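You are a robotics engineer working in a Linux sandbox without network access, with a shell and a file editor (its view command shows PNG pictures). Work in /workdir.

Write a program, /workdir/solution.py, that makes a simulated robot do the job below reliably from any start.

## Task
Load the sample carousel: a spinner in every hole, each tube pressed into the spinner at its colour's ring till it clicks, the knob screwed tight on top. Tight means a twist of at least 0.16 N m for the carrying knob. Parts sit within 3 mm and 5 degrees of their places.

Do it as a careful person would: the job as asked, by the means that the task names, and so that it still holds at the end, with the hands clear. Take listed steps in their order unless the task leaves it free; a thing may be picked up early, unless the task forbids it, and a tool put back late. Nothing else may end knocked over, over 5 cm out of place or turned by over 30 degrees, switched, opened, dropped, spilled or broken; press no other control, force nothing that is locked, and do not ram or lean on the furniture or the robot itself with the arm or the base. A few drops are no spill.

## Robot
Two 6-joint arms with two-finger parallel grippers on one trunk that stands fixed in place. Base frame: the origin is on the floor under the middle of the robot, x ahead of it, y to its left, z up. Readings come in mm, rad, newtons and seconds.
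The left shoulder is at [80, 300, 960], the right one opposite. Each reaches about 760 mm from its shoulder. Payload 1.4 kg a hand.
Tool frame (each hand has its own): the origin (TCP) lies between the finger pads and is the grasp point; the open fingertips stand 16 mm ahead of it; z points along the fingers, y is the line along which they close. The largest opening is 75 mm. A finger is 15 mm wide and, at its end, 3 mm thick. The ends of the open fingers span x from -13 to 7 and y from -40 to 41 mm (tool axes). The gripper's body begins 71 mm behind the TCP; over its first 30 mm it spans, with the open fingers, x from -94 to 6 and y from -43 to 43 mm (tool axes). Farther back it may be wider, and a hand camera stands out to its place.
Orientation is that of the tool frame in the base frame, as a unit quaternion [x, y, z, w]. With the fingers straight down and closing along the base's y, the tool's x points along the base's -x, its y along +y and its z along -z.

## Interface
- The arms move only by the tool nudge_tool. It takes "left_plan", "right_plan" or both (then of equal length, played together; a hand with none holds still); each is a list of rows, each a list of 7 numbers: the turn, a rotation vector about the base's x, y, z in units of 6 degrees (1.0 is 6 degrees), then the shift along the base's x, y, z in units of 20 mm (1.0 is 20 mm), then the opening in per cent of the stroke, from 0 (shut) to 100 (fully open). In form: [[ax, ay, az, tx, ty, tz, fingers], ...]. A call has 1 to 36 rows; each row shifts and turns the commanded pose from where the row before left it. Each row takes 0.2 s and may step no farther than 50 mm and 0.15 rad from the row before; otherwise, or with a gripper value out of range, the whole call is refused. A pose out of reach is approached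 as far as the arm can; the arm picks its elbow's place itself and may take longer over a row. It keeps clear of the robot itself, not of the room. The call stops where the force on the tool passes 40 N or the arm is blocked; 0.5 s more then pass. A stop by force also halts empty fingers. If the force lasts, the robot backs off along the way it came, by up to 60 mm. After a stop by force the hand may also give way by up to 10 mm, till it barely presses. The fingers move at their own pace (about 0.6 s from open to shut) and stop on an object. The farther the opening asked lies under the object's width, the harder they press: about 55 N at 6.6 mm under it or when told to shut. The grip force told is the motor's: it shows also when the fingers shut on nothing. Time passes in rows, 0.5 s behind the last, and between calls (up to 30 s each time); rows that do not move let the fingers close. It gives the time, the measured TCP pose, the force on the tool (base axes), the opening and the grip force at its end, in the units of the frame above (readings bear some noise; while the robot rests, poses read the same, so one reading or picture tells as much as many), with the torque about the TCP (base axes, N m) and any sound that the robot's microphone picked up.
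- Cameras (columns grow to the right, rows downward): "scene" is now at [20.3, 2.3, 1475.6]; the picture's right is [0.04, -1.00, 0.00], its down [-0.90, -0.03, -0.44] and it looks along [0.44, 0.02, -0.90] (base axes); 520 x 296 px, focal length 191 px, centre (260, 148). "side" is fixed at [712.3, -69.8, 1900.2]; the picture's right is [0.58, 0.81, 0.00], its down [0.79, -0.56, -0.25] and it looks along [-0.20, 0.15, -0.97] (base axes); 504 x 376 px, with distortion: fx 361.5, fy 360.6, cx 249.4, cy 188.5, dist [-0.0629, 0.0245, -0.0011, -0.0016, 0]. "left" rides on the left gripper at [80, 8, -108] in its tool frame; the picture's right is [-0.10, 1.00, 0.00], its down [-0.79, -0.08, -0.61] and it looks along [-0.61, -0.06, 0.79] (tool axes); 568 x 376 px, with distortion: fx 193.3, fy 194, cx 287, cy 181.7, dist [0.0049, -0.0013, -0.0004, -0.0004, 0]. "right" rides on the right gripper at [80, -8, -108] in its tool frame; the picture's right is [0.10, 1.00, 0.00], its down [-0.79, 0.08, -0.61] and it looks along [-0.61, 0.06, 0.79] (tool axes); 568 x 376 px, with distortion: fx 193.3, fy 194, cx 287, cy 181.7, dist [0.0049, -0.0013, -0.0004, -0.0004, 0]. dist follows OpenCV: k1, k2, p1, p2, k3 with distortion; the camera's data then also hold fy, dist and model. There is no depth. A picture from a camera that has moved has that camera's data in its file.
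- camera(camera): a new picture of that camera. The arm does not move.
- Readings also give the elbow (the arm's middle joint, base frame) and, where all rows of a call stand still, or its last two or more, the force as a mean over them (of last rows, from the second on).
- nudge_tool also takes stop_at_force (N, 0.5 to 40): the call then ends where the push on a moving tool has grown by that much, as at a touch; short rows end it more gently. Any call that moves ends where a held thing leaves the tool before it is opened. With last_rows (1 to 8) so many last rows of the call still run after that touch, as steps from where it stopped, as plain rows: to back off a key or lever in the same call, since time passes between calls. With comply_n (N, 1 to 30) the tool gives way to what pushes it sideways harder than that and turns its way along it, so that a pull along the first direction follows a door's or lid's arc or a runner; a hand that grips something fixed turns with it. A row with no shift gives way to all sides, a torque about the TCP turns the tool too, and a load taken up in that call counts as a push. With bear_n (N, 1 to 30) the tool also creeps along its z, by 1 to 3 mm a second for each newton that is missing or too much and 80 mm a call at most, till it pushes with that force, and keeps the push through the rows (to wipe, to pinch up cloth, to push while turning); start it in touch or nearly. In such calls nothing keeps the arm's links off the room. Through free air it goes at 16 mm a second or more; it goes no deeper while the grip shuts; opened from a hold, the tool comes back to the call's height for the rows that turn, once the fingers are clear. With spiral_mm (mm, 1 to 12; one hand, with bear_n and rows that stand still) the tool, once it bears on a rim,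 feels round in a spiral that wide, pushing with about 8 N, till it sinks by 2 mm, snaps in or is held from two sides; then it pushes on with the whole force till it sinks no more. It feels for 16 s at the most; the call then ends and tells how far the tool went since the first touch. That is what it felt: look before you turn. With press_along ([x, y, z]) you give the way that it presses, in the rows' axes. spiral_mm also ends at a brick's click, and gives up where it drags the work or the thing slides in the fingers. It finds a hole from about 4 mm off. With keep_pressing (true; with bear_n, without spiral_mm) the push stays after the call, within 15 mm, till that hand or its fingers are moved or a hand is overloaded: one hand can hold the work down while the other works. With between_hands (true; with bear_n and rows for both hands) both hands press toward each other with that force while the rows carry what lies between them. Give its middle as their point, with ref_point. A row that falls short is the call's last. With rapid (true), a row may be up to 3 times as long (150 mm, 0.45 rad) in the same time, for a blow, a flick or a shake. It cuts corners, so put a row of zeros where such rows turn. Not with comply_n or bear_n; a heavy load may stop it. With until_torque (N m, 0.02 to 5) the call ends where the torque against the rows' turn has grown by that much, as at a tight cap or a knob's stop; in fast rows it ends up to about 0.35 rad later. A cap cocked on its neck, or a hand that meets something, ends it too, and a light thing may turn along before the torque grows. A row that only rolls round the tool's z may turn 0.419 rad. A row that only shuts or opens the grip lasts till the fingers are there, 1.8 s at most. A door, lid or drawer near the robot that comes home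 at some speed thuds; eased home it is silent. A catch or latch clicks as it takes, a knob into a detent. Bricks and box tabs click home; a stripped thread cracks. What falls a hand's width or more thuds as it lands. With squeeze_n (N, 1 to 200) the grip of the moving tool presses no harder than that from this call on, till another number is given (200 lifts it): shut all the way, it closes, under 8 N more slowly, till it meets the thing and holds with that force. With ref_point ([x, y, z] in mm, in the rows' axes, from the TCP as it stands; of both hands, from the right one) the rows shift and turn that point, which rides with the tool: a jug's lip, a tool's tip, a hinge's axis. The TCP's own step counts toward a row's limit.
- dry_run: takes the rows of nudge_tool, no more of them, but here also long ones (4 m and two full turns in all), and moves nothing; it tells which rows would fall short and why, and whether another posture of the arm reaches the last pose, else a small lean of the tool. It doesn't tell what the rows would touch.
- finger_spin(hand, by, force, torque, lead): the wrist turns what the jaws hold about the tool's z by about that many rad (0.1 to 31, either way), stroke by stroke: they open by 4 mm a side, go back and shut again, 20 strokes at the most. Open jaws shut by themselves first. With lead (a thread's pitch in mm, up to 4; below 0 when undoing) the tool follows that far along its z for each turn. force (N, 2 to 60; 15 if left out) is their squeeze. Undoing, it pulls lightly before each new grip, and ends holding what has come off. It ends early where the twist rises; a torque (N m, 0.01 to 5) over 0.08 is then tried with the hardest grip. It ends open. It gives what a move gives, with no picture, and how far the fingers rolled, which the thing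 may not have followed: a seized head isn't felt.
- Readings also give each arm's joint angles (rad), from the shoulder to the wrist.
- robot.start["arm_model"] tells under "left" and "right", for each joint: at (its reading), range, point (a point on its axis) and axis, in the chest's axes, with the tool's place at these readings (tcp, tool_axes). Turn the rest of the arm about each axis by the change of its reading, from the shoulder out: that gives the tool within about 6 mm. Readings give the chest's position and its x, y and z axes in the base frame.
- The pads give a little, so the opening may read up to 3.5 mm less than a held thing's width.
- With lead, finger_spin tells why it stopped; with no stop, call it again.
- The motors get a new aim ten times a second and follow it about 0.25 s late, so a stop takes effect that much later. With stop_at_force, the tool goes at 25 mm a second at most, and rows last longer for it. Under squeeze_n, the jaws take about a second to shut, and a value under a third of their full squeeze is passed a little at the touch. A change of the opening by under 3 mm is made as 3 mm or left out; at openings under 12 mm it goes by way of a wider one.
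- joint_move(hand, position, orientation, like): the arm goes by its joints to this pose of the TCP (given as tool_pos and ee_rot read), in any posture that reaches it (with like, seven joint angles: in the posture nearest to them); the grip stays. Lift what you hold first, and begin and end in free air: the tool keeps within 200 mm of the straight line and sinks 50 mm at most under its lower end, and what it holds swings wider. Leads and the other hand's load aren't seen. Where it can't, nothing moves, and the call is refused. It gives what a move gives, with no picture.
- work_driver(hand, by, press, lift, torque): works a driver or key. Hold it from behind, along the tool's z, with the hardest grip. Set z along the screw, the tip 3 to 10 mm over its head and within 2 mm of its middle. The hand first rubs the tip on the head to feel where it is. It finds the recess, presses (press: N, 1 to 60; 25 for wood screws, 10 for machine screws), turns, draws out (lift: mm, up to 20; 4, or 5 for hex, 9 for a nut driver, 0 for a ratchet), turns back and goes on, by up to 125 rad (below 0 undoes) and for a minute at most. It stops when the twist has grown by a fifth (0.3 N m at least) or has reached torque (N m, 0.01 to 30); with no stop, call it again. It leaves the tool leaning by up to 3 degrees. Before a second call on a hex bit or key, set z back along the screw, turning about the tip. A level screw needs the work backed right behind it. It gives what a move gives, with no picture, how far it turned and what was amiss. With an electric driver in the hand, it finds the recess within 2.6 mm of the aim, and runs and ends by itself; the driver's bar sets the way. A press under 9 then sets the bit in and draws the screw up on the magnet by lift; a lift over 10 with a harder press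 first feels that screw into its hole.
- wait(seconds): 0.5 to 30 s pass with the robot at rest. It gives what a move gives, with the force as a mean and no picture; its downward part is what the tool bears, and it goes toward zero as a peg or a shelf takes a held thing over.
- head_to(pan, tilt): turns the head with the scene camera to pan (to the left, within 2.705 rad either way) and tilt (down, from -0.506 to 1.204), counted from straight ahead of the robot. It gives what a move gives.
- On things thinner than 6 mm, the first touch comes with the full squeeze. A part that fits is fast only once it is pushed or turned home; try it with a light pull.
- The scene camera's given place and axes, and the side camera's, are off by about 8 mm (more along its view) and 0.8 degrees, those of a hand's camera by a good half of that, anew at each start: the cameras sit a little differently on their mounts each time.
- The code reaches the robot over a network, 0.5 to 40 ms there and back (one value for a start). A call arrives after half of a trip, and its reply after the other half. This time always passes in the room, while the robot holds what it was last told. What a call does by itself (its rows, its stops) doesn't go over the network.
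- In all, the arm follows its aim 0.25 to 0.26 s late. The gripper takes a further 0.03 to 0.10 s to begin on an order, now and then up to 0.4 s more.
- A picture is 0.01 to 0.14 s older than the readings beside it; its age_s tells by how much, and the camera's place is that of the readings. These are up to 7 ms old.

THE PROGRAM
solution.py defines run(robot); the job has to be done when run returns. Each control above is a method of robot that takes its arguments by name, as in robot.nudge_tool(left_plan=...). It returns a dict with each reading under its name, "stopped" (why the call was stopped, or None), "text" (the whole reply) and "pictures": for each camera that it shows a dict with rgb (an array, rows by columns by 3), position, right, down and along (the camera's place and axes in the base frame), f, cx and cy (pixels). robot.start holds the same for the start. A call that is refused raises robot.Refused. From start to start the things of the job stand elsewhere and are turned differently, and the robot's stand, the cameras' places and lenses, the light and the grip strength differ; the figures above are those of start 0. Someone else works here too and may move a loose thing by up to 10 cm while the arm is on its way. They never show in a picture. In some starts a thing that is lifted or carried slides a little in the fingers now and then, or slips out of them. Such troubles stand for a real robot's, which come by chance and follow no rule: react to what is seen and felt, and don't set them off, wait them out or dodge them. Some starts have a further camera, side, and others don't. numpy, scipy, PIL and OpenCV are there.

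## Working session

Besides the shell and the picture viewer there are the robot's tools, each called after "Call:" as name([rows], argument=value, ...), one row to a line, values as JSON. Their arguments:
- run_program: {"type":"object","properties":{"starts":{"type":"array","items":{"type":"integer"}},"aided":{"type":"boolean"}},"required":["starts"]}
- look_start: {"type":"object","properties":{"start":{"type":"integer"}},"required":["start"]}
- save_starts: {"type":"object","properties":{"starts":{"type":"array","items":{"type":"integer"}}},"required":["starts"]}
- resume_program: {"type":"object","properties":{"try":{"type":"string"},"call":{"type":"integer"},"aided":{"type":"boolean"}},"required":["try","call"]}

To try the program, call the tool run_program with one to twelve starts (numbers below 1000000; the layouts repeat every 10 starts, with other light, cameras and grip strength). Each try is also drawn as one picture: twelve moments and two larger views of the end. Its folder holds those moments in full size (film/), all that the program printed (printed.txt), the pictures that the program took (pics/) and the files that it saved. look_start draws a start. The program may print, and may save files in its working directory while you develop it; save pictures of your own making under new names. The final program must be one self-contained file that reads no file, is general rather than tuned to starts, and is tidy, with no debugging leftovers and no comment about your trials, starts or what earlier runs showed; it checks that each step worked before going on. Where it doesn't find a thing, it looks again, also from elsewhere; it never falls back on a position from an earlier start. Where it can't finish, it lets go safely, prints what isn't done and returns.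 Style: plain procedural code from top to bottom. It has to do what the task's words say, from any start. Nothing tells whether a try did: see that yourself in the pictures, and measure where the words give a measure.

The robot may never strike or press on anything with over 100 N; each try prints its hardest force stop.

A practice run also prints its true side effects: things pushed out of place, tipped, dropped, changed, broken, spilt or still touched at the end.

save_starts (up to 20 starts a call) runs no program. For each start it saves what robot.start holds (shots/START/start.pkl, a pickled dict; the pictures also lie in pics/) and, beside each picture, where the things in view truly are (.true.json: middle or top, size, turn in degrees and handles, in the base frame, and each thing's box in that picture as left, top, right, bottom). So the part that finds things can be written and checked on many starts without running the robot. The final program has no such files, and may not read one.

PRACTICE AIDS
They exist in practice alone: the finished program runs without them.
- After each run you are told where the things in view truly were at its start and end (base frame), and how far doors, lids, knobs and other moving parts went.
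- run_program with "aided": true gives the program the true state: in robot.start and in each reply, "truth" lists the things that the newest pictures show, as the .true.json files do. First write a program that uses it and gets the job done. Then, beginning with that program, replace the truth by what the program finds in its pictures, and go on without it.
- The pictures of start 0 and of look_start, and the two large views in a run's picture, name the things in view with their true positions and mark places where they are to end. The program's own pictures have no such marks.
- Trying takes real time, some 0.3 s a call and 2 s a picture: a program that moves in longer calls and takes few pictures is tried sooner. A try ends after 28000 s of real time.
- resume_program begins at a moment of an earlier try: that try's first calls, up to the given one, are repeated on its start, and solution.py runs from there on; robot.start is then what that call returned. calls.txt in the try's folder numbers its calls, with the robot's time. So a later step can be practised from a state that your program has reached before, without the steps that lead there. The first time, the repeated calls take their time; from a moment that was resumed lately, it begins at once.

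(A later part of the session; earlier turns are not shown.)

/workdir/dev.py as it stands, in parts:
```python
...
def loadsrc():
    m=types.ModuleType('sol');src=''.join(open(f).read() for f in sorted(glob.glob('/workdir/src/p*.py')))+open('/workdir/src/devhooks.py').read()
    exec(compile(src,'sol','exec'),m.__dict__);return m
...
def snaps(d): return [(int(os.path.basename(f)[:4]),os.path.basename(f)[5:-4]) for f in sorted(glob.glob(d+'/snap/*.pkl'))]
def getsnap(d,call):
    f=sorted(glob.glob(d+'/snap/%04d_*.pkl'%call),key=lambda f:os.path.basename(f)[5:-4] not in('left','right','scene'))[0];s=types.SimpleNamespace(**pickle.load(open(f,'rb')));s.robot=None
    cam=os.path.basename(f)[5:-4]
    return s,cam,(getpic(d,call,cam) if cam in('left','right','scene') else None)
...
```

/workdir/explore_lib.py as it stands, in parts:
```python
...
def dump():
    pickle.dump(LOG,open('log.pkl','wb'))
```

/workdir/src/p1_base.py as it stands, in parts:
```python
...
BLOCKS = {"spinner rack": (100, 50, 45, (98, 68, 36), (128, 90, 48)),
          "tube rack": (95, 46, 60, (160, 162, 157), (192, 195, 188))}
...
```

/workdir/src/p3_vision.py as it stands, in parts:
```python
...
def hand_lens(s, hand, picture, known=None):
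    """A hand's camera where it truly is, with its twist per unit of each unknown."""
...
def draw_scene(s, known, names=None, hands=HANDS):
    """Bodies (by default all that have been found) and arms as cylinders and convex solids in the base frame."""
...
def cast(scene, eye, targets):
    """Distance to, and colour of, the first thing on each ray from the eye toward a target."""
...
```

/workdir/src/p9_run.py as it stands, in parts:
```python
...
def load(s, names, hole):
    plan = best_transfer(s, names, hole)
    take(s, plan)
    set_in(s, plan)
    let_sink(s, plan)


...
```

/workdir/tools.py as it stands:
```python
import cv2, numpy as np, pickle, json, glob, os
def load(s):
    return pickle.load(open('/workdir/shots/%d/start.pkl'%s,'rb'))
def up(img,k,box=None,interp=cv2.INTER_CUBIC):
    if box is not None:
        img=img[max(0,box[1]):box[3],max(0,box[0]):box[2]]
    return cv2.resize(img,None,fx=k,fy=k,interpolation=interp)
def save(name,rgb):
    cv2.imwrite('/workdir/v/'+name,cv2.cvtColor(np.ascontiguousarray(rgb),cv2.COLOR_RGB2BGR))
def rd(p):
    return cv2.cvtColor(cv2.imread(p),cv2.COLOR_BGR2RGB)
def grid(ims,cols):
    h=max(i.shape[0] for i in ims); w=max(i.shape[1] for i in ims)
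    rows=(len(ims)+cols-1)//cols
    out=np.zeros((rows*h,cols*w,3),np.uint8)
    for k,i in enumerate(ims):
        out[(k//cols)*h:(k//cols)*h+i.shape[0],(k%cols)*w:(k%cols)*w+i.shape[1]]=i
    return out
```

View /workdir/v/t40.png

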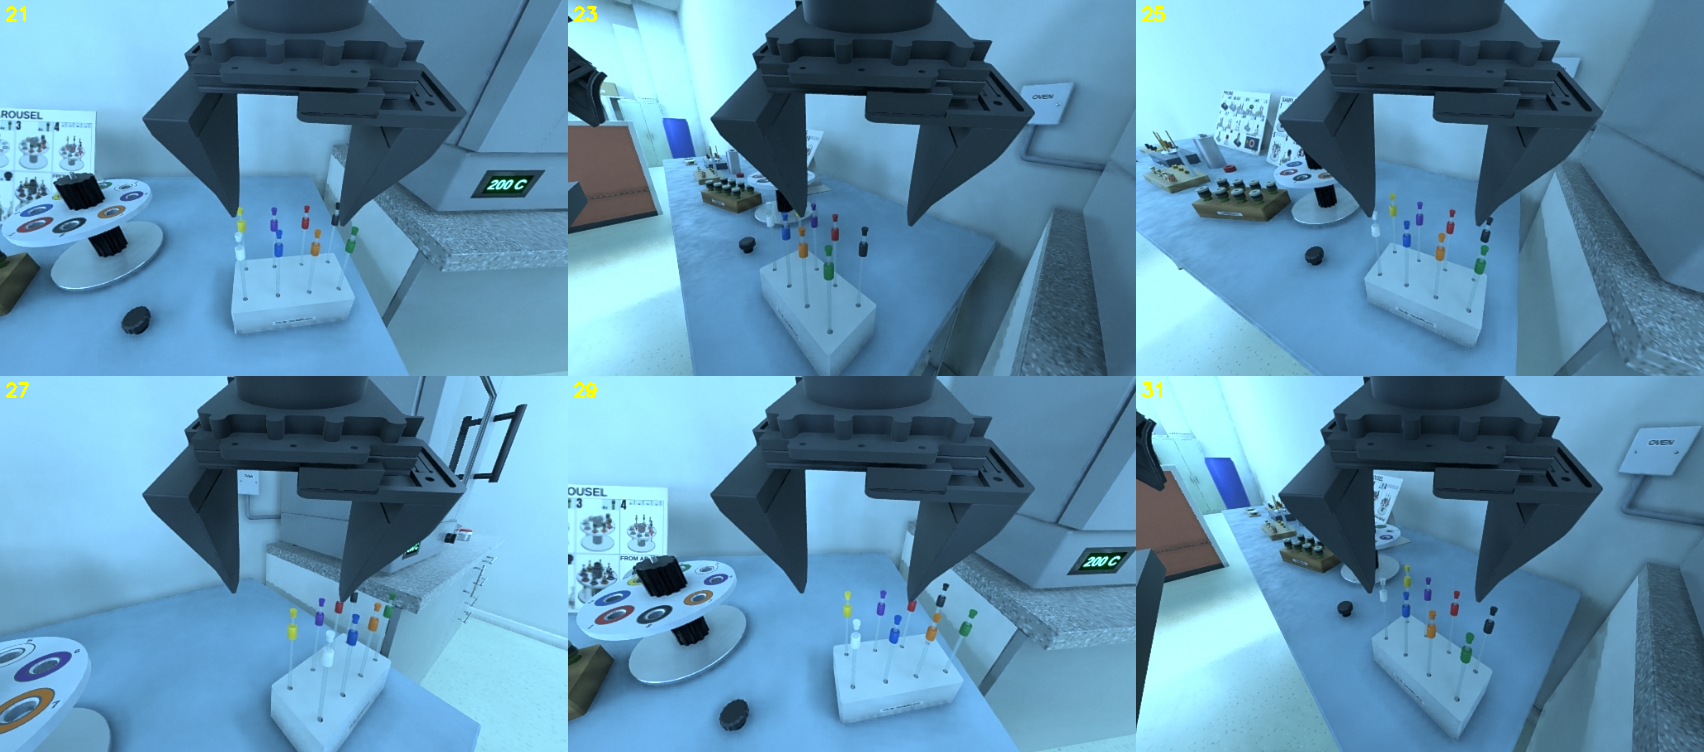

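```bash
cd /workdir && cat src/p3_vision.py
```

```text
# ---------------------------------------------------------------- cameras

def lens_of(picture):
    return SimpleNamespace(
        at=np.array(picture["position"], float),
        axes=nearest_rotation([picture[k] for k in ("right", "down", "along")]).T,
        focal=np.array([picture["f"], picture.get("fy", picture["f"])], float),
        centre=np.array([picture["cx"], picture["cy"]], float),
        dist=np.array(picture.get("dist", np.zeros(5)), float),
        size=np.array(picture["rgb"].shape[1::-1]))


def hand_lens(s, hand, picture, known=None):
    """A hand's camera where it truly is, with its twist per unit of each unknown."""
    arm, lens = s.arms[hand], lens_of(picture)
    x = lambda key: s.x[s.index[hand, key]]
    tcp, rot, twist = pose(s, hand, known)
    seat = rot @ arm.eye_axes
    lens.at = tcp + rot @ arm.eye + seat @ x("mount shift")
    lens.axes = seat @ turn(x("mount turn"))
    lens.focal *= 1 + x("zoom")
    lens.twist = twist.copy()
    lens.twist[:, s.index[hand, "mount shift"]] = shifts(seat.T)
    lens.twist[:, s.index[hand, "mount turn"]] = spins(seat.T, lens.at)
    return lens


def project(lens, points):
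    c = (points - lens.at) @ lens.axes
    depth = np.maximum(c[..., 2], 1.0)
    x, y = c[..., 0] / depth, c[..., 1] / depth
    k1, k2, p1, p2 = lens.dist[:4]
    x, y = np.clip(x, -2.5, 2.5), np.clip(y, -2.5, 2.5)
    r = x * x + y * y
    grow = 1 + k1 * r + k2 * r * r
    bent = np.stack([x * grow + 2 * p1 * x * y + p2 * (r + 2 * x * x),
                     y * grow + p1 * (r + 2 * y * y) + 2 * p2 * x * y], -1)
    return np.where(c[..., 2:] > 1, bent * lens.focal + lens.centre, -999.0)


def in_picture(lens, pixels, margin=3):
    return ((pixels >= margin) & (pixels <= lens.size - 1 - margin)).all(-1)


def sample(image, pixels):
    """The image at a 2-D array of pixel positions."""
    return cv2.remap(image, pixels.astype(np.float32), None, cv2.INTER_LINEAR,
                     borderMode=cv2.BORDER_REPLICATE)


# ---------------------------------------------------------------- drawing the estimate

def box_corners(low, high):
    return np.array([(x, y, z) for x in (low[0], high[0]) for y in (low[1], high[1])
                     for z in (low[2], high[2])], float)


def faces_of(corners):
    return np.unique(ConvexHull(corners).equations.round(4), axis=0)


FINGER_FACES = faces_of(FINGER) - [0, 0, 0, 1.0]
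PALM_FACES = [faces_of(box_corners((-94, -45, -90), (7, 45, -55))),
              faces_of(box_corners((-76, -31, -250), (-12, 31, -90)))]


def moved_faces(faces, origin, rot):
    normals = faces[:, :3] @ rot.T
    return np.column_stack([normals, faces[:, 3] - normals @ origin])


def draw_scene(s, known, names=None, hands=HANDS):
    """Bodies (by default all that have been found) and arms as cylinders and convex solids in the base frame."""
    rows, owners, solids = [], [], []
    for name in sorted(bodies(s)) if names is None else names:
        origin, rot, _ = pose(s, name, known)
        shape = np.array(CYLINDERS[kind_of(name)])
        rows.append(np.column_stack([origin + shape[:, :3] @ rot.T, np.tile(rot[:, 2], (len(shape), 1)),
                                     shape[:, 3] - shape[:, 2], shape[:, 4:]]))
        owners += [name] * len(shape)
        if name in BLOCKS:
            length, width, height, side, top = BLOCKS[name]
            faces = np.column_stack([np.vstack([np.eye(3), -np.eye(3)]),
                                     [-length, -width, -height, -length, -width, 0]])
            solids.append((moved_faces(faces, origin, rot), side, top))
    for hand in hands:
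        origin, rot, _ = pose(s, hand, known)
        for sign in (1, -1):
            pad = origin + rot[:, 1] * sign * s.arms[hand].opening / 2
            solids.append((moved_faces(FINGER_FACES, pad, rot * [1, sign, 1]), GRIPPER, GRIPPER))
        solids += [(moved_faces(faces, origin, rot), GRIPPER, GRIPPER) for faces in PALM_FACES]
        nodes = arm_nodes(*true_tool(s, hand)[:4])
        for a, b, (radius, colour) in zip(nodes, nodes[1:], ARM_LINKS):
            rows.append([*a, *unit(b - a), length_of(b - a), radius, *colour, *colour, 0])
            owners.append(hand)
    rows = np.vstack(rows) if rows else np.zeros((0, 15))
    return SimpleNamespace(foot=rows[:, :3], axis=rows[:, 3:6], length=rows[:, 6], radius=rows[:, 7],
                           side=rows[:, 8:11], top=rows[:, 11:14], trust=rows[:, 14],
                           owners=np.array(owners), solids=solids)


def cast(scene, eye, targets):
    """Distance to, and colour of, the first thing on each ray from the eye toward a target."""
    rays = unit(targets - eye)
    depth = np.full(len(rays), np.inf)
    colour = np.where(rays[:, 2:] < -0.2, BENCH, WALL).astype(float)
    with np.errstate(divide="ignore", invalid="ignore"):
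        if len(scene.foot):
            middle = scene.foot + scene.axis * scene.length[:, None] / 2 - eye
            bound = (middle ** 2).sum(1) - scene.radius ** 2 - scene.length ** 2 / 4
            ray, k = np.nonzero(rays @ middle.T >= np.sqrt(np.maximum(bound, 0)) - 1e9 * (bound < 0))
            off = eye - scene.foot
            height = (off * scene.axis).sum(1)
            across = off - height[:, None] * scene.axis
            along = (rays[ray] * scene.axis[k]).sum(1)
            a, b = 1 - along ** 2, (rays[ray] * across[k]).sum(1)
            root = np.sqrt(b * b - a * ((across ** 2).sum(1) - scene.radius ** 2)[k])
            low, high = -height[k] / along, (scene.length - height)[k] / along
            wall, cap = (-b - root) / a, np.minimum(low, high)
            enter = np.maximum(wall, cap)
            hit = np.nonzero((enter > 0) & (enter <= np.minimum((root - b) / a, np.maximum(low, high))))[0]
            hit = hit[np.argsort(-enter[hit])]
            depth[ray[hit]] = enter[hit]
            side = scene.side[k[hit]]
            end = np.where(along[hit, None] < 0, scene.top[k[hit]], 0.7 * side)
            colour[ray[hit]] = np.where((cap > wall)[hit, None], end, side)
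        for faces, side, top in scene.solids:
            slope = rays @ faces[:, :3].T
            reach = -(faces[:, :3] @ eye + faces[:, 3]) / slope
            entries = np.where(slope < 0, reach, -np.inf)
            enter = entries.max(1)
            hit = (enter > 0) & (enter < np.where(slope > 0, reach, np.inf).min(1)) & (enter < depth)
            depth[hit] = enter[hit]
            colour[hit] = np.where(faces[entries[hit].argmax(1), 2:3] > 0.9, top, side)
    return depth, colour


def line_points(lens, a, b, spacing):
    count = int(np.linalg.norm(b - a) * lens.focal[0] / np.linalg.norm((a + b) / 2 - lens.at) / spacing)
    count = min(max(count, 2), 40)
    return a + (b - a) * ((np.arange(count) + 0.5) / count)[:, None], np.tile(unit(b - a), (count, 1))


def outline(s, scene, lens, names, known, spacing=2.5):
    """Points on the bodies' visible edges, each with the colour step expected across it.

    Between a pale thing and the wall or a white tube, the light decides which side is the brighter.
    """
    pieces = []
    for k in np.nonzero(np.isin(scene.owners, names) & (scene.trust > 0))[0]:
        foot, axis, length, radius = scene.foot[k], scene.axis[k], scene.length[k], scene.radius[k]
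        off = lens.at - foot
        toward = off - (off @ axis) * axis
        distance = np.linalg.norm(toward)
        toward, beside = toward / distance, np.cross(axis, toward / distance)
        count = int(np.clip(2 * np.pi * radius * lens.focal[0] / np.linalg.norm(off) / spacing, 8, 120))
        angle = (np.arange(count)[:, None] + 0.5) * 2 * np.pi / count
        ring = foot + radius * (np.cos(angle) * toward + np.sin(angle) * beside)
        tangents = np.cos(angle) * beside - np.sin(angle) * toward
        lines = [(ring + length * axis, tangents)]
        if length > 1:
            lines.append((ring, tangents))
            near = min(radius / distance, 1)
            for sign in (1, -1):
                a = foot + radius * (near * toward + sign * np.sqrt(1 - near ** 2) * beside)
                lines.append(line_points(lens, a, a + length * axis, spacing))
        pieces += [(*line, scene.owners[k], scene.trust[k]) for line in lines]
    for name in set(names) & set(BLOCKS):
        origin, rot, _ = pose(s, name, known)
        length, width, height = BLOCKS[name][:3]
        corners = origin + box_corners((-length, -width, 0), (length, width, height)) @ rot.T
        pieces += [(*line_points(lens, corners[a], corners[b], 1.5 * spacing), name, 1.0)
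                   for a, b in ((0, 1), (2, 3), (4, 5), (6, 7), (1, 3), (5, 7), (1, 5), (3, 7))]
    if not pieces:
        return None
    points, tangents = (np.vstack([piece[k] for piece in pieces]) for k in (0, 1))
    owners, trust = (np.concatenate([[piece[k]] * len(piece[0]) for piece in pieces]) for k in (2, 3))
    keep = in_picture(lens, project(lens, points))
    points, tangents, owners, trust = points[keep], tangents[keep], owners[keep], trust[keep]
    distance = np.linalg.norm(points - lens.at, axis=1)
    across = unit(np.cross(points - lens.at, tangents))
    pixel = across * (distance / lens.focal[0])[:, None]
    steps = np.array([-1.2, -0.1, 0, 0.1, 1.2])[:, None, None]
    depth, colour = cast(scene, lens.at, (points + steps * pixel).reshape(-1, 3))
    depth, colour = depth.reshape(5, -1), colour.reshape(5, -1, 3)
    contrast = colour[3] - colour[1]
    size = np.linalg.norm(contrast, axis=1)
    veiled = ((colour == GRIPPER).all(2) & (depth < distance)).any(0)
    sides = colour[[1, 3]]
    either = (sides > 115).all((0, 2)) & ((sides == WALL).all(2).any(0) | (owners == "white tube"))
    keep = ((depth[2] > distance - 0.7) & ~veiled & (size > np.where(either, 1, 25))
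            & (((colour[4] - colour[0]) * contrast).sum(1) > 0.5 * size ** 2))
    contrast[either] = 25
    return SimpleNamespace(points=points[keep], across=across[keep], tangents=tangents[keep], either=either[keep],
                           contrast=contrast[keep], owners=owners[keep], trust=trust[keep])


def finger_outline(s, hand, lens, known):
    origin, rot, _ = pose(s, hand, known)
    points, tangents, across = [], [], []
    for sign in (1, -1):
        frame = rot * [1, sign, 1]
        pad = origin + frame[:, 1] * s.arms[hand].opening / 2
        for a, b, out in FINGER_OUTLINE:
            p, t = line_points(lens, pad + frame @ a, pad + frame @ b, 2.0)
            side = unit(np.cross(p - lens.at, t))
            points.append(p)
            tangents.append(t)
            across.append(side * np.sign(side @ frame @ out)[:, None])
    points = np.vstack(points)
    return SimpleNamespace(points=points, across=np.vstack(across), tangents=np.vstack(tangents),
                           contrast=np.full(points.shape, 55.0), owners=np.array([hand] * len(points)),
                           trust=np.ones(len(points)), either=np.zeros(len(points), bool))


def joined(*groups):
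    groups = [vars(g) for g in groups if g is not None and len(g.points)]
    if groups:
        return SimpleNamespace(**{key: np.concatenate([g[key] for g in groups]) for key in groups[0]})


# ---------------------------------------------------------------- fitting edges

def linearise(lens, edges):
    """Add each edge point's pixel, its normal there, and its shift per unit twist and zoom."""
    p = edges.points
    edges.pixels = project(lens, p)
    slope = np.stack([project(lens, p + 0.01 * e) - edges.pixels for e in np.eye(3)], -1) / 0.01
    along = unit(np.einsum("nij,nj->ni", slope, edges.tangents))
    normal = np.column_stack([-along[:, 1], along[:, 0]])
    edges.normals = normal * np.sign(np.einsum("ni,nij,nj->n", normal, slope, edges.across))[:, None]
    pull = np.einsum("ni,nij->nj", edges.normals, slope)
    edges.rows = np.column_stack([np.cross(p, pull), pull,
                                  ((edges.pixels - lens.centre) * edges.normals).sum(1)])


def best_shift(image, edges, chosen, reach):
    """The shift of the picture, within reach pixels, that lays the chosen edges on it best."""
    chosen = chosen[::max(1, len(chosen) // 150)]
    stride = 1 if reach < 8 else 1.5
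    steps = np.arange(-reach, reach + 0.1, stride)
    grid = np.stack(np.meshgrid(steps, steps), -1).reshape(-1, 2)
    at, normals = edges.pixels[chosen] + grid[:, None], edges.normals[chosen]
    contrast = edges.contrast[chosen]
    step = ((sample(image, at + 1.2 * normals) - sample(image, at - 1.2 * normals)) * contrast).sum(2)
    step = np.where(edges.either[chosen], np.abs(step), step)
    score = np.clip(step / (contrast ** 2).sum(1), -0.2, 0.5).mean(1)
    return grid[np.argmax(score * (1 - 0.15 * (grid ** 2).sum(1) / reach ** 2))]


def find_edges(image, edges, guess, reach):
    """How far along its normal each edge truly lies, and how clearly it shows (0 to 1)."""
    steps = np.arange(-reach - 0.75, reach + 0.76, 0.5)
    at = edges.pixels[:, None] + (guess[:, None] + steps)[..., None] * edges.normals[:, None]
    profile = np.einsum("nkc,nc->nk", sample(image, at), unit(edges.contrast))
    slope, steps = (profile[:, 3:] - profile[:, :-3]) / 1.5, steps[:-3] + 0.75
    slope[edges.either] = np.abs(slope[edges.either])
    best = np.argmax(slope * (1 - 0.4 * (steps / reach) ** 2), 1)
    row, k = np.arange(len(best)), np.clip(best, 1, len(steps) - 2)
    before, peak, after = slope[row, k - 1], slope[row, k], slope[row, k + 1]
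    fine = np.clip((before - after) / np.minimum(before - 2 * peak + after, -1e-6), -2, 2) / 4
    clear = (k == best) & (peak > 3) & (peak > 0.06 * np.linalg.norm(edges.contrast, axis=1))
    return guess + steps[k] + fine, clear * np.minimum(peak / 20, 1)


EDGE_NOISE = 1.0


def body_maps(s, hand, lens, names, known):
    """For each body, its twist against the camera, and the zoom, per unit of each unknown."""
    zoom = np.zeros(len(s.x))
    zoom[s.index[hand, "zoom"]] = 1
    return {name: np.vstack([pose(s, name, known)[2] - lens.twist, zoom]) for name in names}


def solve_edges(s, mean, firmness, maps, edges, offsets, weights, scales):
    """Move the estimate so that the edges meet their measured offsets, ignoring strays."""
    groups = {name: np.nonzero(edges.owners == name)[0] for name in maps}
    rest, step = offsets - edges.guess, np.zeros(len(s.x))
    for scale in scales:
        weight = weights / (1 + (rest / scale) ** 2) ** 2 / EDGE_NOISE ** 2
        information, pull = firmness.copy(), firmness @ (mean - s.x)
        for name, i in groups.items():
            weighted = edges.rows[i].T * weight[i]
            information += maps[name].T @ (weighted @ edges.rows[i]) @ maps[name]
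            pull += maps[name].T @ (weighted @ offsets[i])
        step = np.linalg.solve(information, pull)
        for name, i in groups.items():
            rest[i] = offsets[i] - edges.rows[i] @ (maps[name] @ step)
    s.x = s.x + step
    return information, rest


def fit_picture(s, hand, picture, names, reaches=(3, 3, 2, 1.5), offset=0):
    """Refine the estimate by one hand picture, from an offset on, seeking edges within each reach in turn.

    Returns, for each body, the share of its expected edges that were found, and their number.
    """
    image = cv2.GaussianBlur(picture["rgb"].astype(np.float32), (0, 0), 0.6)
    mean, firmness = s.x.copy(), np.linalg.inv(s.cov)
    information, cov, result, s.x = firmness, s.cov, {}, s.x + offset
    for stage, reach in enumerate(reaches):
        known = {}
        lens = hand_lens(s, hand, picture, known)
        edges = joined(outline(s, draw_scene(s, known), lens, names, known),
                       finger_outline(s, hand, lens, known) if hand in names else None)
        if edges is None:
            break
        linearise(lens, edges)
        maps = body_maps(s, hand, lens, sorted(set(edges.owners)), known)
        edges.guess = np.zeros(len(edges.points))
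        if stage < 2:
            doubt = np.zeros(len(edges.points))
            for name, m in maps.items():
                rows = edges.rows[edges.owners == name]
                doubt[edges.owners == name] = np.sqrt(((rows @ (m @ cov @ m.T)) * rows).sum(1))
            groups = {name: root_of(s, name) if stage == 0 else name for name in maps}
            groups = np.array([groups[name] for name in edges.owners])
            for group in set(groups):
                i = np.nonzero(groups == group)[0]
                wide = min(3.5 * np.percentile(doubt[i], 80), 24)
                if wide > 2.5 and len(i) >= 12:
                    edges.guess[i] = edges.normals[i] @ best_shift(image, edges, i, np.ceil(wide))
        offsets, clear = find_edges(image, edges, edges.guess, reach)
        information, rest = solve_edges(s, mean, firmness, maps, edges, offsets, clear * edges.trust,
                                        reach * np.array([1, 0.6, 0.45]))
        cov = np.linalg.inv(information)
        matched = (clear > 0) & (np.abs(rest) < 0.8)
        expected = {name: matched[(edges.owners == name) & (matched | ~edges.either)] for name in maps}
        result = {name: (found.mean(), len(found)) for name, found in expected.items() if len(found)}
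    s.cov = (cov + cov.T) / 2
    s.shown = (edges, rest, matched) if result else None  #DEV
    return result


def band_evidence(strip, step):
    """How much each place in a strip looks like the middle of a band as wide as the glass (0 to 1)."""
    channels = np.stack([strip.mean(2) / 2.5, (strip[..., 1] + strip[..., 2]) / 2 - strip[..., 0]], -1)
    middle, beside = (cv2.blur(channels, (int(width / step) | 1, 5)) for width in (2 * GLASS_RADIUS, 3))
    left, right = (middle - np.roll(beside, sign * round((GLASS_RADIUS + 1.5) / step), 1) for sign in (1, -1))
    above, below = np.maximum(np.minimum(left, right), 0), np.maximum(np.minimum(-left, -right), 0)
    clutter = cv2.dilate(np.maximum(length_of(left), length_of(right)), np.ones((1, int(6 / step) | 1)))
    teal = above[..., 1]
    return np.hypot(above[..., 0] + below[..., 0], teal) / (clutter + 1.5) * np.minimum(0.6 + teal / 6, 1)


def fit_glass(s, hand, picture, name):
    """Refine the estimate by a tube's glass, a faint teal band; tells how many mm of it were seen.

    Too short a stretch is not used, as it may be a shadow or an edge behind the tube.
    """
    known, step, reach = {}, 0.25, 20
    lens = hand_lens(s, hand, picture, known)
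    origin, rot, _ = pose(s, name, known)
    points = origin + np.outer(np.arange(136) + 2, rot[:, 2])
    across = unit(np.cross(points - lens.at, rot[:, 2]))
    offsets = np.arange(-reach - 8, reach + 8.1, step)
    pixels = project(lens, points[:, None] + offsets[:, None] * across[:, None])
    visible = (in_picture(lens, pixels[:, len(offsets) // 2], 6)
               & (cast(draw_scene(s, known), lens.at, points)[0] > length_of(points - lens.at) - 4))
    if visible.sum() < 25:
        return 0
    evidence = band_evidence(sample(picture["rgb"].astype(np.float32), pixels), step) * visible[:, None]
    edges = SimpleNamespace(points=points[4::8], across=across[4::8], tangents=np.tile(rot[:, 2], (17, 1)),
                            owners=np.array([name] * 17), guess=np.zeros(17))
    linearise(lens, edges)
    scale = (np.diff(pixels[4::8], axis=1)[:, len(offsets) // 2] * edges.normals).sum(1) / step
    maps = body_maps(s, hand, lens, [name], known)
    ends = np.nonzero(visible[4::8])[0][[0, -1]]
    moves = edges.rows[ends] @ maps[name] / scale[ends, None]
    lines = np.column_stack(combinations(*[np.arange(-reach, reach + 0.1, 0.5)] * 2))
    surprise = (lines @ np.linalg.inv(moves @ s.cov @ moves.T + 0.1 * np.eye(2)) * lines).sum(1)
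    share = np.clip((np.arange(17) - ends[0]) / (ends[1] - ends[0]), 0, 1)
    columns = np.round((lines[:, :1] + np.diff(lines) * share - offsets[0]) / step).astype(int)
    evidence = evidence.reshape(17, 8, -1).mean(1)
    best = columns[np.argmax(evidence[np.arange(17), columns].sum(1) - 0.5 * np.log1p(surprise / 2))]
    window = best[:, None] + np.arange(-5, 6)
    near = evidence[np.arange(17)[:, None], window]
    weights = np.maximum(near - 0.6 * near.max(1, keepdims=True), 0) + 1e-9
    found = (weights * offsets[window]).sum(1) / weights.sum(1) * scale
    clear = near.max(1) * (near.max(1) > 0.12)
    edges.guess = offsets[best] * scale
    before = s.x
    information, rest = solve_edges(s, before, np.linalg.inv(s.cov), maps, edges, found, 16 * clear,
                                    [1.5, 0.8, 0.6, 0.6])
    seen = 8 * int(((clear > 0) & (np.abs(rest) < 0.6)).sum())
    s.glass = evidence, offsets, found / scale, clear, rest  #DEV
    if clear.sum() < 1.2 or seen < 48:
        s.x = before
        return 0
    s.cov = np.linalg.inv(information)
    return seen
```

```bash
cd /workdir && cat src/p1_base.py | sed -n 1,130p; ls runs | wc -l; ls shots | wc -l; du -sh runs
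```

```text
"""Load the sample carousel: spinners, then tubes, then the carrying knob.

The parts' shapes are known; their places, the arms' reading errors and the hand cameras'
mounts are estimated together by fitting the shapes' edges to the pictures. Lengths are in
mm and angles in rad.
"""
from contextlib import suppress
from copy import copy
from types import SimpleNamespace

import cv2
import numpy as np
from scipy.optimize import linear_sum_assignment
from scipy.spatial import ConvexHull
from scipy.spatial.distance import cdist
from scipy.spatial.transform import Rotation

DEG = np.pi / 180
UP = np.array([0.0, 0.0, 1.0])
HANDS = ("left", "right")
JOINTS = [0, 1, 3, 4, 5, 6]
OPEN = 75.0

# ---------------------------------------------------------------- shapes

BENCH_Z = 740.0
PLATE_Z, POST_Z, STUD_Z = 136.0, 188.0, 198.0
HOLE_CIRCLE = 72.0
SPINNER_LEN, STEM_LEN = 74.0, 52.0
TUBE_LEN, COLLAR_FOOT, COLLAR_TOP = 181.0, 142.0, 158.0
KNOB_LEN = 30.0
RACK_FLOOR = 6.0

BENCH, WALL, GRIPPER = (135, 160, 178), (175, 178, 172), (48, 48, 48)
PLATE, BLACK = (195, 200, 208), (12, 12, 14)
COLOURS = {"red": (170, 40, 38), "blue": (42, 75, 150), "yellow": (215, 180, 50),
           "green": (55, 120, 58), "white": (215, 215, 210), "purple": (100, 55, 135),
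           "orange": (215, 110, 45), "black": (42, 42, 42)}
HOLES = [HOLE_CIRCLE * np.array([np.cos(k * np.pi / 4), -np.sin(k * np.pi / 4)]) for k in range(8)]
SLOTS = [np.array([x, y]) for y in (-26.5, 26.5) for x in (-75.0, -25.0, 25.0, 75.0)]


def cylinder(z0, z1, radius, side, top=None, at=(0, 0), trust=1.0):
    """An upright cylinder; trust is the weight of its edges in a fit."""
    return np.array([*at, z0, z1, radius, *side, *(top or side), trust], float)


CYLINDERS = {
    "carousel": [cylinder(0, 6, 100, (125, 135, 140), (140, 142, 140), trust=0),
                 cylinder(6, POST_Z, 26, BLACK, trust=0),
                 cylinder(POST_Z, STUD_Z, 4, (150, 150, 145), trust=0.5),
                 cylinder(PLATE_Z - 12, PLATE_Z, 104, (175, 180, 190), PLATE)]
    + [cylinder(PLATE_Z, PLATE_Z + 0.02, 20, c, at=h) for c, h in zip(COLOURS.values(), HOLES)]
    + [cylinder(PLATE_Z, PLATE_Z + 0.04, 12, (160, 165, 170), at=h, trust=0) for h in HOLES],
    "spinner rack": [cylinder(45, 45.02, 9.5, (60, 42, 22), at=p, trust=0) for p in SLOTS],
    "tube rack": [cylinder(60, 60.02, 3.2, (120, 125, 122), at=p, trust=0) for p in SLOTS],
    "spinner": [cylinder(0, STEM_LEN, 8.5, (85, 115, 55)),
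                cylinder(STEM_LEN - 0.5, 59, 12.1, (55, 65, 40)),
                cylinder(59, 69, 11.8, (30, 30, 32)),
                cylinder(69, SPINNER_LEN, 12.5, (135, 142, 128), (152, 158, 145)),
                cylinder(SPINNER_LEN, SPINNER_LEN + 0.02, 4, (95, 100, 92), trust=0.3)],
    "knob": [cylinder(0, 15, 11, (25, 25, 27)), cylinder(15, 28.3, 17.1, (28, 28, 30)),
             cylinder(28.3, KNOB_LEN, 16.3, (32, 32, 33))],
}
for name, colour in COLOURS.items():
    CYLINDERS[name + " tube"] = [cylinder(COLLAR_FOOT, COLLAR_TOP, 5.7, colour),
                                 cylinder(172, 178, 3.2, colour), cylinder(178, TUBE_LEN, 4, colour)]
GLASS_RADIUS = 2.5

# Lower end, upper end and radius of the cylinders that enclose each body.
CYLINDERS_FOR_CLEARANCE = {
    "carousel": [(0, 7, 101), (0, POST_Z, 26), (POST_Z, STUD_Z, 4), (PLATE_Z - 12, PLATE_Z, 104)],
    "spinner": [(0, STEM_LEN, 8.7), (STEM_LEN, SPINNER_LEN, 12.5)],
    "knob": [(0, 15, 11), (15, KNOB_LEN, 18)],
    **{name + " tube": [(0, TUBE_LEN, 4), (COLLAR_FOOT, COLLAR_TOP, 6)] for name in COLOURS}}

# Half length, half width, height, side colour and top colour of each rack's block.
BLOCKS = {"spinner rack": (100, 50, 45, (98, 68, 36), (128, 90, 48)),
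          "tube rack": (95, 46, 60, (160, 162, 157), (192, 195, 188))}

# A finger's corners: tool x, distance outside its pad, tool z.
FINGER = np.array([(x, t * side, z) for x, t, z in (
    (7, 2.7, 14.5), (-6, 2.7, 14.5), (7, 21, -46), (7, 23, -62), (-90, 21, -52), (-90, 23, -62))
    for side in (0, 1)], float)
# The edges of a finger that its hand's camera sees: two ends and the side that is open.
FINGER_OUTLINE = [((-5.6, -0.07, 14.24), (-41, 1.58, -26), (0, -1, 0)),
                  ((7, 2.71, 14.24), (7, 6.31, -6), (0, 1, 0)),
                  ((7, 6.88, -11), (7, 21.39, -46), (0, 1, 0)),
                  ((-5.6, -0.07, 14.24), (7, 0, 14.24), (0, 0, 1))]

# Balls (x, y, z, radius, in the tool frame) that fill a finger and the rest of the hand.
FINGER_BALLS = np.array([
    (5, 1.5, 13.5, 2), (4.5, 2, 6, 2.5), (4, 3, -2, 3), (3.5, 3.5, -10, 3.5), (2, 5, -19, 5),
    (0, 7.5, -30, 7), (-2, 10, -42, 10), (-3, 11, -58, 12), (-4, 1.5, 13.5, 2), (-12, 2.5, 3, 3.5),
    (-23, 4, -10, 5), (-18, 6, -24, 6), (-37, 7, -26, 8), (-24, 10, -44, 11), (-54, 10, -42, 11),
    (-79, 11, -56, 13)])
BODY_BALLS = np.array(
    [(x, y, -78, 22) for x in (-15, -44, -72) for y in (-24, 24)]
    + [(x, y, -74, 14) for x in (-6, -81) for y in (-34, 0, 34)]
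    + [(-44, 0, -110, 34), (-44, 0, -140, 36), (-44, 0, -170, 42)]
    + [(x, 0, -119, 7) for x in (0, 20, 40, 58)], float)
CAMERA_BALL = np.array([88.0, 8.0, -119.0, 21.0])
# Balls that fill an arm: the two of its nodes between which each lies, how far along, and its radius.
ARM_BALLS = np.array([
    (1, 0, 0.2, 42), (1, 0, 0.4, 42), (1, 3, 0, 48), (1, 3, 0.2, 42), (1, 3, 0.4, 36), (1, 3, 0.6, 36),
    (1, 3, 0.8, 36), (1, 3, 1, 40), (2, 3, 0, 48), (2, 3, 0.25, 40), (2, 3, 0.5, 36), (4, 5, 0.65, 52)])
# The radius and colour of the arm from each node to the next.
ARM_LINKS = ((36, WALL), (45, GRIPPER), (32, WALL), (36, GRIPPER), (36, GRIPPER))


# ---------------------------------------------------------------- geometry

def turn(vector):
    """The rotation matrices of rotation vectors."""
    vector = np.asarray(vector, float)
    return Rotation.from_rotvec(vector.reshape(-1, 3)).as_matrix().reshape(*vector.shape, 3)


def turn_between(a, b):
    """The rotation vectors, in the base frame, that take the axes a to the axes b."""
    return Rotation.from_matrix(b @ np.swapaxes(a, -1, -2)).as_rotvec()


def nearest_rotation(matrix):
    u, _, v = np.linalg.svd(np.asarray(matrix, float))
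    return u @ v


def length_of(vector):
    return np.linalg.norm(vector, axis=-1)
115
19
15G	runs
```

```bash
cd /workdir && cat > t41.py <<'EOF'
# colour statistics over all full runs: gripper body, plate, rack top, bench in survey pictures
from dev import *
M=loadsrc()
rows=[]
for d in sorted(glob.glob('/workdir/runs/0[2-3]*_start*')):
    if not os.path.exists(d+'/snap') or not os.path.exists(d+'/log.txt'): continue
    sn=snaps(d)
    if not sn or len(sn)<20: continue
    for cam in ('left','right'):
        G=[];P=[];R=[];B=[];W=[]
        for call,t in [x for x in sn if x[1]==cam][:12]:
            try: s,c,pic=getsnap(d,call)
            except Exception as e: continue
            if c!=cam or pic is None: continue
            try: lens=M.hand_lens(s,cam,pic)
            except Exception as e: break
            im=pic['rgb'].astype(np.float32)
            G.append(np.median(im[300:360,210:290].reshape(-1,3),0) if cam=='right' else np.median(im[300:360,280:360].reshape(-1,3),0))
            W.append(np.median(im.reshape(-1,3)[im.sum(2).ravel()>np.percentile(im.sum(2),70)],0))
            try: scene=M.draw_scene(s,{})
            except Exception: continue
            yy,xx=np.mgrid[0:376:6,0:568:6]
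            rays=np.stack([(xx-lens.centre[0])/lens.focal[0],(yy-lens.centre[1])/lens.focal[1],np.ones_like(xx)],-1).reshape(-1,3)@lens.axes.T
            dep,col=M.cast(scene,lens.at,lens.at+rays)
            px=im[yy,xx].reshape(-1,3)
            for L,cc in ((P,M.PLATE),(R,M.BLOCKS['tube rack'][4]),(B,M.BENCH)):
                k=(col==cc).all(1)
                if k.sum()>25: L.append(np.median(px[k],0))
        f=lambda L: np.median(L,0) if L else np.full(3,np.nan)
        if G: rows.append((os.path.basename(d),cam,f(G),f(P),f(R),f(B),f(W)))
pickle.dump(rows,open('/tmp/col.pkl','wb'))
print(len(rows))
EOF
time python t41.py; python - <<'EOF'
import pickle,numpy as np
np.set_printoptions(precision=2,suppress=True,linewidth=200)
rows=pickle.load(open('/tmp/col.pkl','rb'))
ch=lambda c: np.log(c[[0,2]]/c[1])
for r in rows[-46:]: print(r[0],r[1][0],'G',r[2].astype(int),ch(r[2]),'P',ch(r[3]),'R',ch(r[4]),np.nan_to_num(r[4]).astype(int)[1],'B',ch(r[5]),np.nan_to_num(r[5]).astype(int)[1],'W',ch(r[6]))
A=np.array([[ch(c) for c in r[2:]] for r in rows])
for j,n in ((1,'plate'),(2,'rack'),(3,'bench')):
    print(n,'mean',np.nanmean(A[:,j],0),'sd',np.nanstd(A[:,j],0),'sd-G',np.nanstd(A[:,j]-A[:,0],0),'sd-W',np.nanstd(A[:,j]-A[:,4],0),'sd-avg',np.nanstd(A[:,j]-(A[:,4]+A[:,0])/2,0))
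print('G',np.nanmean(A[:,0],0),'W',np.nanmean(A[:,4],0))
EOF
```

```text
178
029_start9 l G [48 51 50] [-0.06 -0.02] P [-0.07 -0.01] R [-0.07 -0.05] 195 B [-0.12 -0.01] 177 W [-0.07 -0.05]
029_start9 r G [46 49 49] [-0.07 -0.01] P [-0.05  0.02] R [-0.05 -0.02] 189 B [-0.11  0.01] 163 W [-0.05 -0.05]
030_start82 l G [32 34 32] [-0.05 -0.05] P [-0.04  0.01] R [-0.02 -0.04] 166 B [-0.09  0.03] 128 W [-0.02 -0.04]
030_start82 r G [28 30 29] [-0.05 -0.03] P [-0.06  0.  ] R [-0.05 -0.02] 151 B [-0.12  0.  ] 122 W [-0.05 -0.01]
030_start83 l G [32 34 35] [-0.08  0.01] P [-0.03  0.05] R [-0.04 -0.01] 142 B [-0.11  0.04] 107 W [-0.04 -0.01]
030_start83 r G [30 33 35] [-0.1   0.06] P [-0.08  0.05] R [-0.06  0.02] 143 B [-0.07  0.04] 102 W [-0.07  0.02]
030_start85 l G [40 42 41] [-0.05 -0.03] P [-0.06  0.  ] R [-0.06 -0.03] 160 B [-0.09  0.  ] 133 W [-0.04 -0.05]
030_start85 r G [30 34 33] [-0.13 -0.01] P [-0.09  0.01] R [-0.08 -0.02] 180 B [-0.15  0.02] 147 W [-0.07 -0.04]
030_start87 l G [27 27 25] [-0.02 -0.08] P [ 0.05 -0.06] R [-0.01 -0.09] 133 B [-0.07 -0.05] 105 W [ 0.  -0.1]
030_start87 r G [25 25 22] [ 0.   -0.13] P [ 0.   -0.07] R [-0.01 -0.09] 152 B [-0.08 -0.06] 111 W [-0.03 -0.09]
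030_start88 l G [33 35 34] [-0.07 -0.04] P [-0.07 -0.01] R [-0.07 -0.05] 152 B [-0.14  0.01] 134 W [-0.05 -0.04]
030_start88 r G [41 43 39] [-0.05 -0.08] P [-0.04 -0.05] R [-0.03 -0.08] 191 B [-0.04 -0.08] 149 W [-0.03 -0.09]
030_start89 l G [40 42 41] [-0.04 -0.02] P [-0.03 -0.01] R [-0.05 -0.03] 169 B [-0.12  0.01] 149 W [-0.05 -0.06]
030_start89 r G [34 32 28] [ 0.06 -0.15] P [ 0.05 -0.07] R [ 0.05 -0.11] 136 B [ 0.01 -0.09] 122 W [ 0.05 -0.13]
030_start90 l G [46 46 46] [-0.01 -0.01] P [-0.06 -0.02] R [-0.05 -0.03] 202 B [-0.11  0.03] 162 W [-0.04 -0.02]
030_start90 r G [37 39 36] [-0.05 -0.08] P [-0.03 -0.02] R [-0.03 -0.05] 202 B [-0.08 -0.03] 148 W [-0.02 -0.07]
030_start92 l G [30 32 33] [-0.08  0.02] P [-0.03 -0.03] R [-0.04 -0.08] 144 B [-0.11 -0.03] 116 W [-0.05 -0.06]
030_start92 r G [25 26 25] [-0.05 -0.07] P [-0.01 -0.09] R [-0.02 -0.09] 127 B [-0.05 -0.07] 108 W [-0.03 -0.07]
030_start93 l G [33 31 29] [ 0.05 -0.07] P [ 0.   -0.03] R [ 0.01 -0.07] 150 B [-0.04 -0.01] 129 W [ 0.   -0.11]
030_start93 r G [31 31 28] [ 0.   -0.08] P [ 0.   -0.02] R [-0.01 -0.06] 151 B [-0.02 -0.07] 108 W [-0.01 -0.08]
030_start94 l G [31 32 32] [-0.05 -0.02] P [-0.03 -0.02] R [-0.03 -0.04] 152 B [-0.07  0.  ] 112 W [-0.03 -0.04]
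030_start94 r G [41 44 45] [-0.07  0.02] P [-0.07  0.02] R [-0.06 -0.03] 180 B [-0.12  0.03] 142 W [-0.07 -0.02]
030_start97 l G [32 32 30] [ 0.02 -0.05] P [-0.02 -0.02] R [-0.01 -0.06] 150 B [-0.02 -0.05] 130 W [ 0.01 -0.07]
030_start97 r G [44 40 36] [ 0.09 -0.12] P [ 0.08 -0.06] R [ 0.07 -0.09] 184 B [ 0.02 -0.04] 162 W [ 0.08 -0.1 ]
031_start100 l G [32 34 32] [-0.06 -0.05] P [-0.06 -0.05] R [-0.05 -0.09] 128 B [-0.09 -0.03] 129 W [-0.03 -0.09]
031_start100 r G [27 27 25] [ 0.  -0.1] P [-0.02 -0.06] R [-0.01 -0.1 ] 173 B [-0.05 -0.04] 150 W [-0.   -0.09]
031_start101 l G [35 36 37] [-0.04  0.01] P [-0.02 -0.03] R [-0.01 -0.07] 151 B [-0.07 -0.02] 148 W [-0.01 -0.04]
031_start101 r G [28 27 24] [ 0.04 -0.12] P [ 0.01 -0.08] R [ 0.02 -0.12] 126 B [-0.02 -0.09] 107 W [ 0.02 -0.11]
031_start102 l G [31 32 31] [-0.02 -0.02] P [-0.03  0.  ] R [-0.02 -0.04] 144 B [-0.09  0.01] 125 W [-0.02 -0.05]
031_start102 r G [36 36 34] [-0.01 -0.06] P [ 0.01 -0.02] R [-0.01 -0.03] 155 B [-0.06 -0.01] 129 W [-0.01 -0.05]
031_start103 l G [33 35 34] [-0.06 -0.01] P [-0.04  0.01] R [-0.05 -0.04] 167 B [-0.1   0.02] 126 W [-0.05 -0.03]
031_start103 r G [44 45 43] [-0.03 -0.06] P [-0.05 -0.01] R [-0.03 -0.03] 178 B [-0.07 -0.05] 126 W [-0.04 -0.05]
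031_start104 l G [39 40 41] [-0.04  0.02] P [-0.05  0.04] R [ 0.18 -0.39] 65 B [-0.1   0.04] 126 W [-0.04 -0.01]
031_start104 r G [28 47 61] [-0.52  0.27] P [-0.41  0.23] R [-0.41  0.21] 181 B [-0.51  0.25] 146 W [-0.4   0.17]
031_start106 l G [28 30 29] [-0.07 -0.05] P [-0.08 -0.03] R [-0.04 -0.06] 151 B [-0.09 -0.03] 120 W [-0.05 -0.06]
031_start106 r G [32 33 31] [-0.03 -0.05] P [-0.02 -0.02] R [-0.01 -0.07] 164 B [-0.07 -0.02] 129 W [-0.01 -0.06]
031_start107 l G [44 47 48] [-0.08  0.02] P [-0.08  0.03] R [-0.07 -0.01] 199 B [-0.1   0.04] 167 W [-0.06  0.01]
031_start107 r G [34 37 36] [-0.07 -0.01] P [-0.03  0.  ] R [-0.06  0.03] 179 B [-0.06  0.02] 156 W [-0.05 -0.04]
031_start111 l G [34 33 32] [ 0.01 -0.03] P [-0.02 -0.  ] R [-0.02 -0.03] 147 B [-0.07  0.03] 128 W [-0.01 -0.06]
031_start111 r G [30 29 28] [ 0.03 -0.04] P [ 0.04 -0.01] R [ 0.   -0.04] 148 B [ 0.01 -0.03] 106 W [ 0.01 -0.05]
031_start116 l G [29 29 27] [-0.02 -0.07] P [-0.04 -0.04] R [-0.02 -0.05] 143 B [-0.09 -0.04] 128 W [-0.03 -0.07]
031_start116 r G [28 30 28] [-0.07 -0.05] P [-0.03 -0.01] R [-0.04 -0.06] 168 B [-0.07 -0.04] 133 W [-0.05 -0.04]
031_start98 l G [48 49 45] [-0.01 -0.09] P [-0.05 -0.04] R [-0.03 -0.07] 207 B [-0.11  0.  ] 167 W [-0.03 -0.07]
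031_start98 r G [29 32 29] [-0.08 -0.08] P [-0.07 -0.01] R [-0.05 -0.04] 154 B [-0.05 -0.04] 113 W [-0.05 -0.05]
031_start99 l G [36 39 35] [-0.08 -0.09] P [-0.05 -0.03] R [-0.06 -0.07] 181 B [-0.1  -0.04] 153 W [-0.07 -0.09]
031_start99 r G [26 27 23] [-0.04 -0.16] P [-0.03 -0.05] R [-0.07 -0.07] 135 B [-0.07 -0.08] 126 W [-0.03 -0.13]
plate mean [-0.04 -0.01] sd [0.04 0.04] sd-G [0.03 0.03] sd-W [0.02 0.02] sd-avg [0.02 0.02]
rack mean [-0.04 -0.05] sd [0.04 0.05] sd-G [0.03 0.04] sd-W [0.02 0.04] sd-avg [0.02 0.04]
bench mean [-0.08 -0.  ] sd [0.05 0.04] sd-G [0.04 0.03] sd-W [0.03 0.02] sd-avg [0.03 0.02]
G [-0.04 -0.04] W [-0.03 -0.05]
real	2m2.920s
user	3m39.369s
sys	0m3.239s
```

Call:
save_starts(starts=[2000,2001,2002,2003,2004,2005,2006,2007,2008,2009,2010,2011,2012,2013,2014,2015,2016,2017,2018,2019])

```text
shots/2000: start.pkl, pics/000_scene.true.json, pics/000_right.true.json, pics/000_left.true.json, pics/000_side.true.json
shots/2001: start.pkl, pics/000_scene.true.json, pics/000_right.true.json, pics/000_left.true.json, pics/000_side.true.json
shots/2002: start.pkl, pics/000_scene.true.json, pics/000_right.true.json, pics/000_left.true.json, pics/000_side.true.json
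shots/2003: start.pkl, pics/000_scene.true.json, pics/000_right.true.json, pics/000_left.true.json, pics/000_side.true.json
shots/2004: start.pkl, pics/000_scene.true.json, pics/000_right.true.json, pics/000_left.true.json, pics/000_side.true.json
shots/2005: start.pkl, pics/000_scene.true.json, pics/000_right.true.json, pics/000_left.true.json, pics/000_side.true.json
shots/2006: start.pkl, pics/000_scene.true.json, pics/000_right.true.json, pics/000_left.true.json, pics/000_side.true.json
shots/2007: start.pkl, pics/000_scene.true.json, pics/000_right.true.json, pics/000_left.true.json, pics/000_side.true.json
shots/2008: start.pkl, pics/000_scene.true.json, pics/000_right.true.json, pics/000_left.true.json, pics/000_side.true.json
shots/2009: start.pkl, pics/000_scene.true.json, pics/000_right.true.json, pics/000_left.true.json, pics/000_side.true.json
shots/2010: start.pkl, pics/000_scene.true.json, pics/000_right.true.json, pics/000_left.true.json, pics/000_side.true.json
shots/2011: start.pkl, pics/000_scene.true.json, pics/000_right.true.json, pics/000_left.true.json, pics/000_side.true.json
shots/2012: start.pkl, pics/000_scene.true.json, pics/000_right.true.json, pics/000_left.true.json, pics/000_side.true.json
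shots/2013: start.pkl, pics/000_scene.true.json, pics/000_right.true.json, pics/000_left.true.json, pics/000_side.true.json
shots/2014: start.pkl, pics/000_scene.true.json, pics/000_right.true.json, pics/000_left.true.json, pics/000_side.true.json
start 2015: the simulator could not run this start; take another
shots/2016: start.pkl, pics/000_scene.true.json, pics/000_right.true.json, pics/000_left.true.json, pics/000_side.true.json
shots/2017: start.pkl, pics/000_scene.true.json, pics/000_right.true.json, pics/000_left.true.json, pics/000_side.true.json
shots/2018: start.pkl, pics/000_scene.true.json, pics/000_right.true.json, pics/000_left.true.json, pics/000_side.true.json
shots/2019: start.pkl, pics/000_scene.true.json, pics/000_right.true.json, pics/000_left.true.json, pics/000_side.true.json
```

```bash
cd /workdir && ls shots | tr '\n' ' '; ls shots/2000 shots/2000/pics; python - <<'EOF'
import glob,cv2,numpy as np
np.set_printoptions(precision=2,suppress=True,linewidth=200)
fs=sorted(glob.glob('/workdir/runs/031_start104/pics/*_right.png'))
for f in fs[::6]:
    im=cv2.imread(f)[...,::-1].astype(float)+1
    print(f[-14:],np.median(np.log(im[...,[0,2]]/im[...,1:2]).reshape(-1,2),0),end=' | ')
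EOF
```

```text
0 1 10 11 12 13 14 15 16 17 18 19 2 2000 2001 2002 2003 2004 2005 2006 2007 2008 2009 2010 2011 2012 2013 2014 2016 2017 2018 2019 3 4 6 7 8 9 shots/2000:
pics
start.pkl

shots/2000/pics:
000_left.json
000_left.png
000_left.true.json
000_right.json
000_right.png
000_right.true.json
000_scene.json
000_scene.png
000_scene.true.json
000_side.json
000_side.png
000_side.true.json
/000_right.png [-0.42  0.2 ] | /033_right.png [-0.43  0.22] | /062_right.png [-0.42  0.21] | /106_right.png [-0.42  0.21] | /120_right.png [-0.42  0.2 ] | /135_right.png [-0.44  0.22] | /196_right.png [-0.41  0.21] | /226_right.png [-0.43  0.22] | /265_right.png [-0.42  0.21] | 
```

Call:
save_starts(starts=[2020,2021,2022,2023,2024,2025,2026,2027,2028,2029,2030,2031,2032,2033,2034,2035,2036,2037,2038,2039])

```text
shots/2020: start.pkl, pics/000_scene.true.json, pics/000_right.true.json, pics/000_left.true.json, pics/000_side.true.json
shots/2021: start.pkl, pics/000_scene.true.json, pics/000_right.true.json, pics/000_left.true.json, pics/000_side.true.json
shots/2022: start.pkl, pics/000_scene.true.json, pics/000_right.true.json, pics/000_left.true.json, pics/000_side.true.json
shots/2023: start.pkl, pics/000_scene.true.json, pics/000_right.true.json, pics/000_left.true.json, pics/000_side.true.json
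shots/2024: start.pkl, pics/000_scene.true.json, pics/000_right.true.json, pics/000_left.true.json, pics/000_side.true.json
shots/2025: start.pkl, pics/000_scene.true.json, pics/000_right.true.json, pics/000_left.true.json, pics/000_side.true.json
shots/2026: start.pkl, pics/000_scene.true.json, pics/000_right.true.json, pics/000_left.true.json, pics/000_side.true.json
shots/2027: start.pkl, pics/000_scene.true.json, pics/000_right.true.json, pics/000_left.true.json, pics/000_side.true.json
shots/2028: start.pkl, pics/000_scene.true.json, pics/000_right.true.json, pics/000_left.true.json, pics/000_side.true.json
shots/2029: start.pkl, pics/000_scene.true.json, pics/000_right.true.json, pics/000_left.true.json, pics/000_side.true.json
shots/2030: start.pkl, pics/000_scene.true.json, pics/000_right.true.json, pics/000_left.true.json, pics/000_side.true.json
shots/2031: start.pkl, pics/000_scene.true.json, pics/000_right.true.json, pics/000_left.true.json, pics/000_side.true.json
shots/2032: start.pkl, pics/000_scene.true.json, pics/000_right.true.json, pics/000_left.true.json, pics/000_side.true.json
shots/2033: start.pkl, pics/000_scene.true.json, pics/000_right.true.json, pics/000_left.true.json, pics/000_side.true.json
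shots/2034: start.pkl, pics/000_scene.true.json, pics/000_right.true.json, pics/000_left.true.json, pics/000_side.true.json
shots/2035: start.pkl, pics/000_scene.true.json, pics/000_right.true.json, pics/000_left.true.json, pics/000_side.true.json
shots/2036: start.pkl, pics/000_scene.true.json, pics/000_right.true.json, pics/000_left.true.json, pics/000_side.true.json
shots/2037: start.pkl, pics/000_scene.true.json, pics/000_right.true.json, pics/000_left.true.json, pics/000_side.true.json
shots/2038: start.pkl, pics/000_scene.true.json, pics/000_right.true.json, pics/000_left.true.json, pics/000_side.true.json
shots/2039: start.pkl, pics/000_scene.true.json, pics/000_right.true.json, pics/000_left.true.json, pics/000_side.true.json
```

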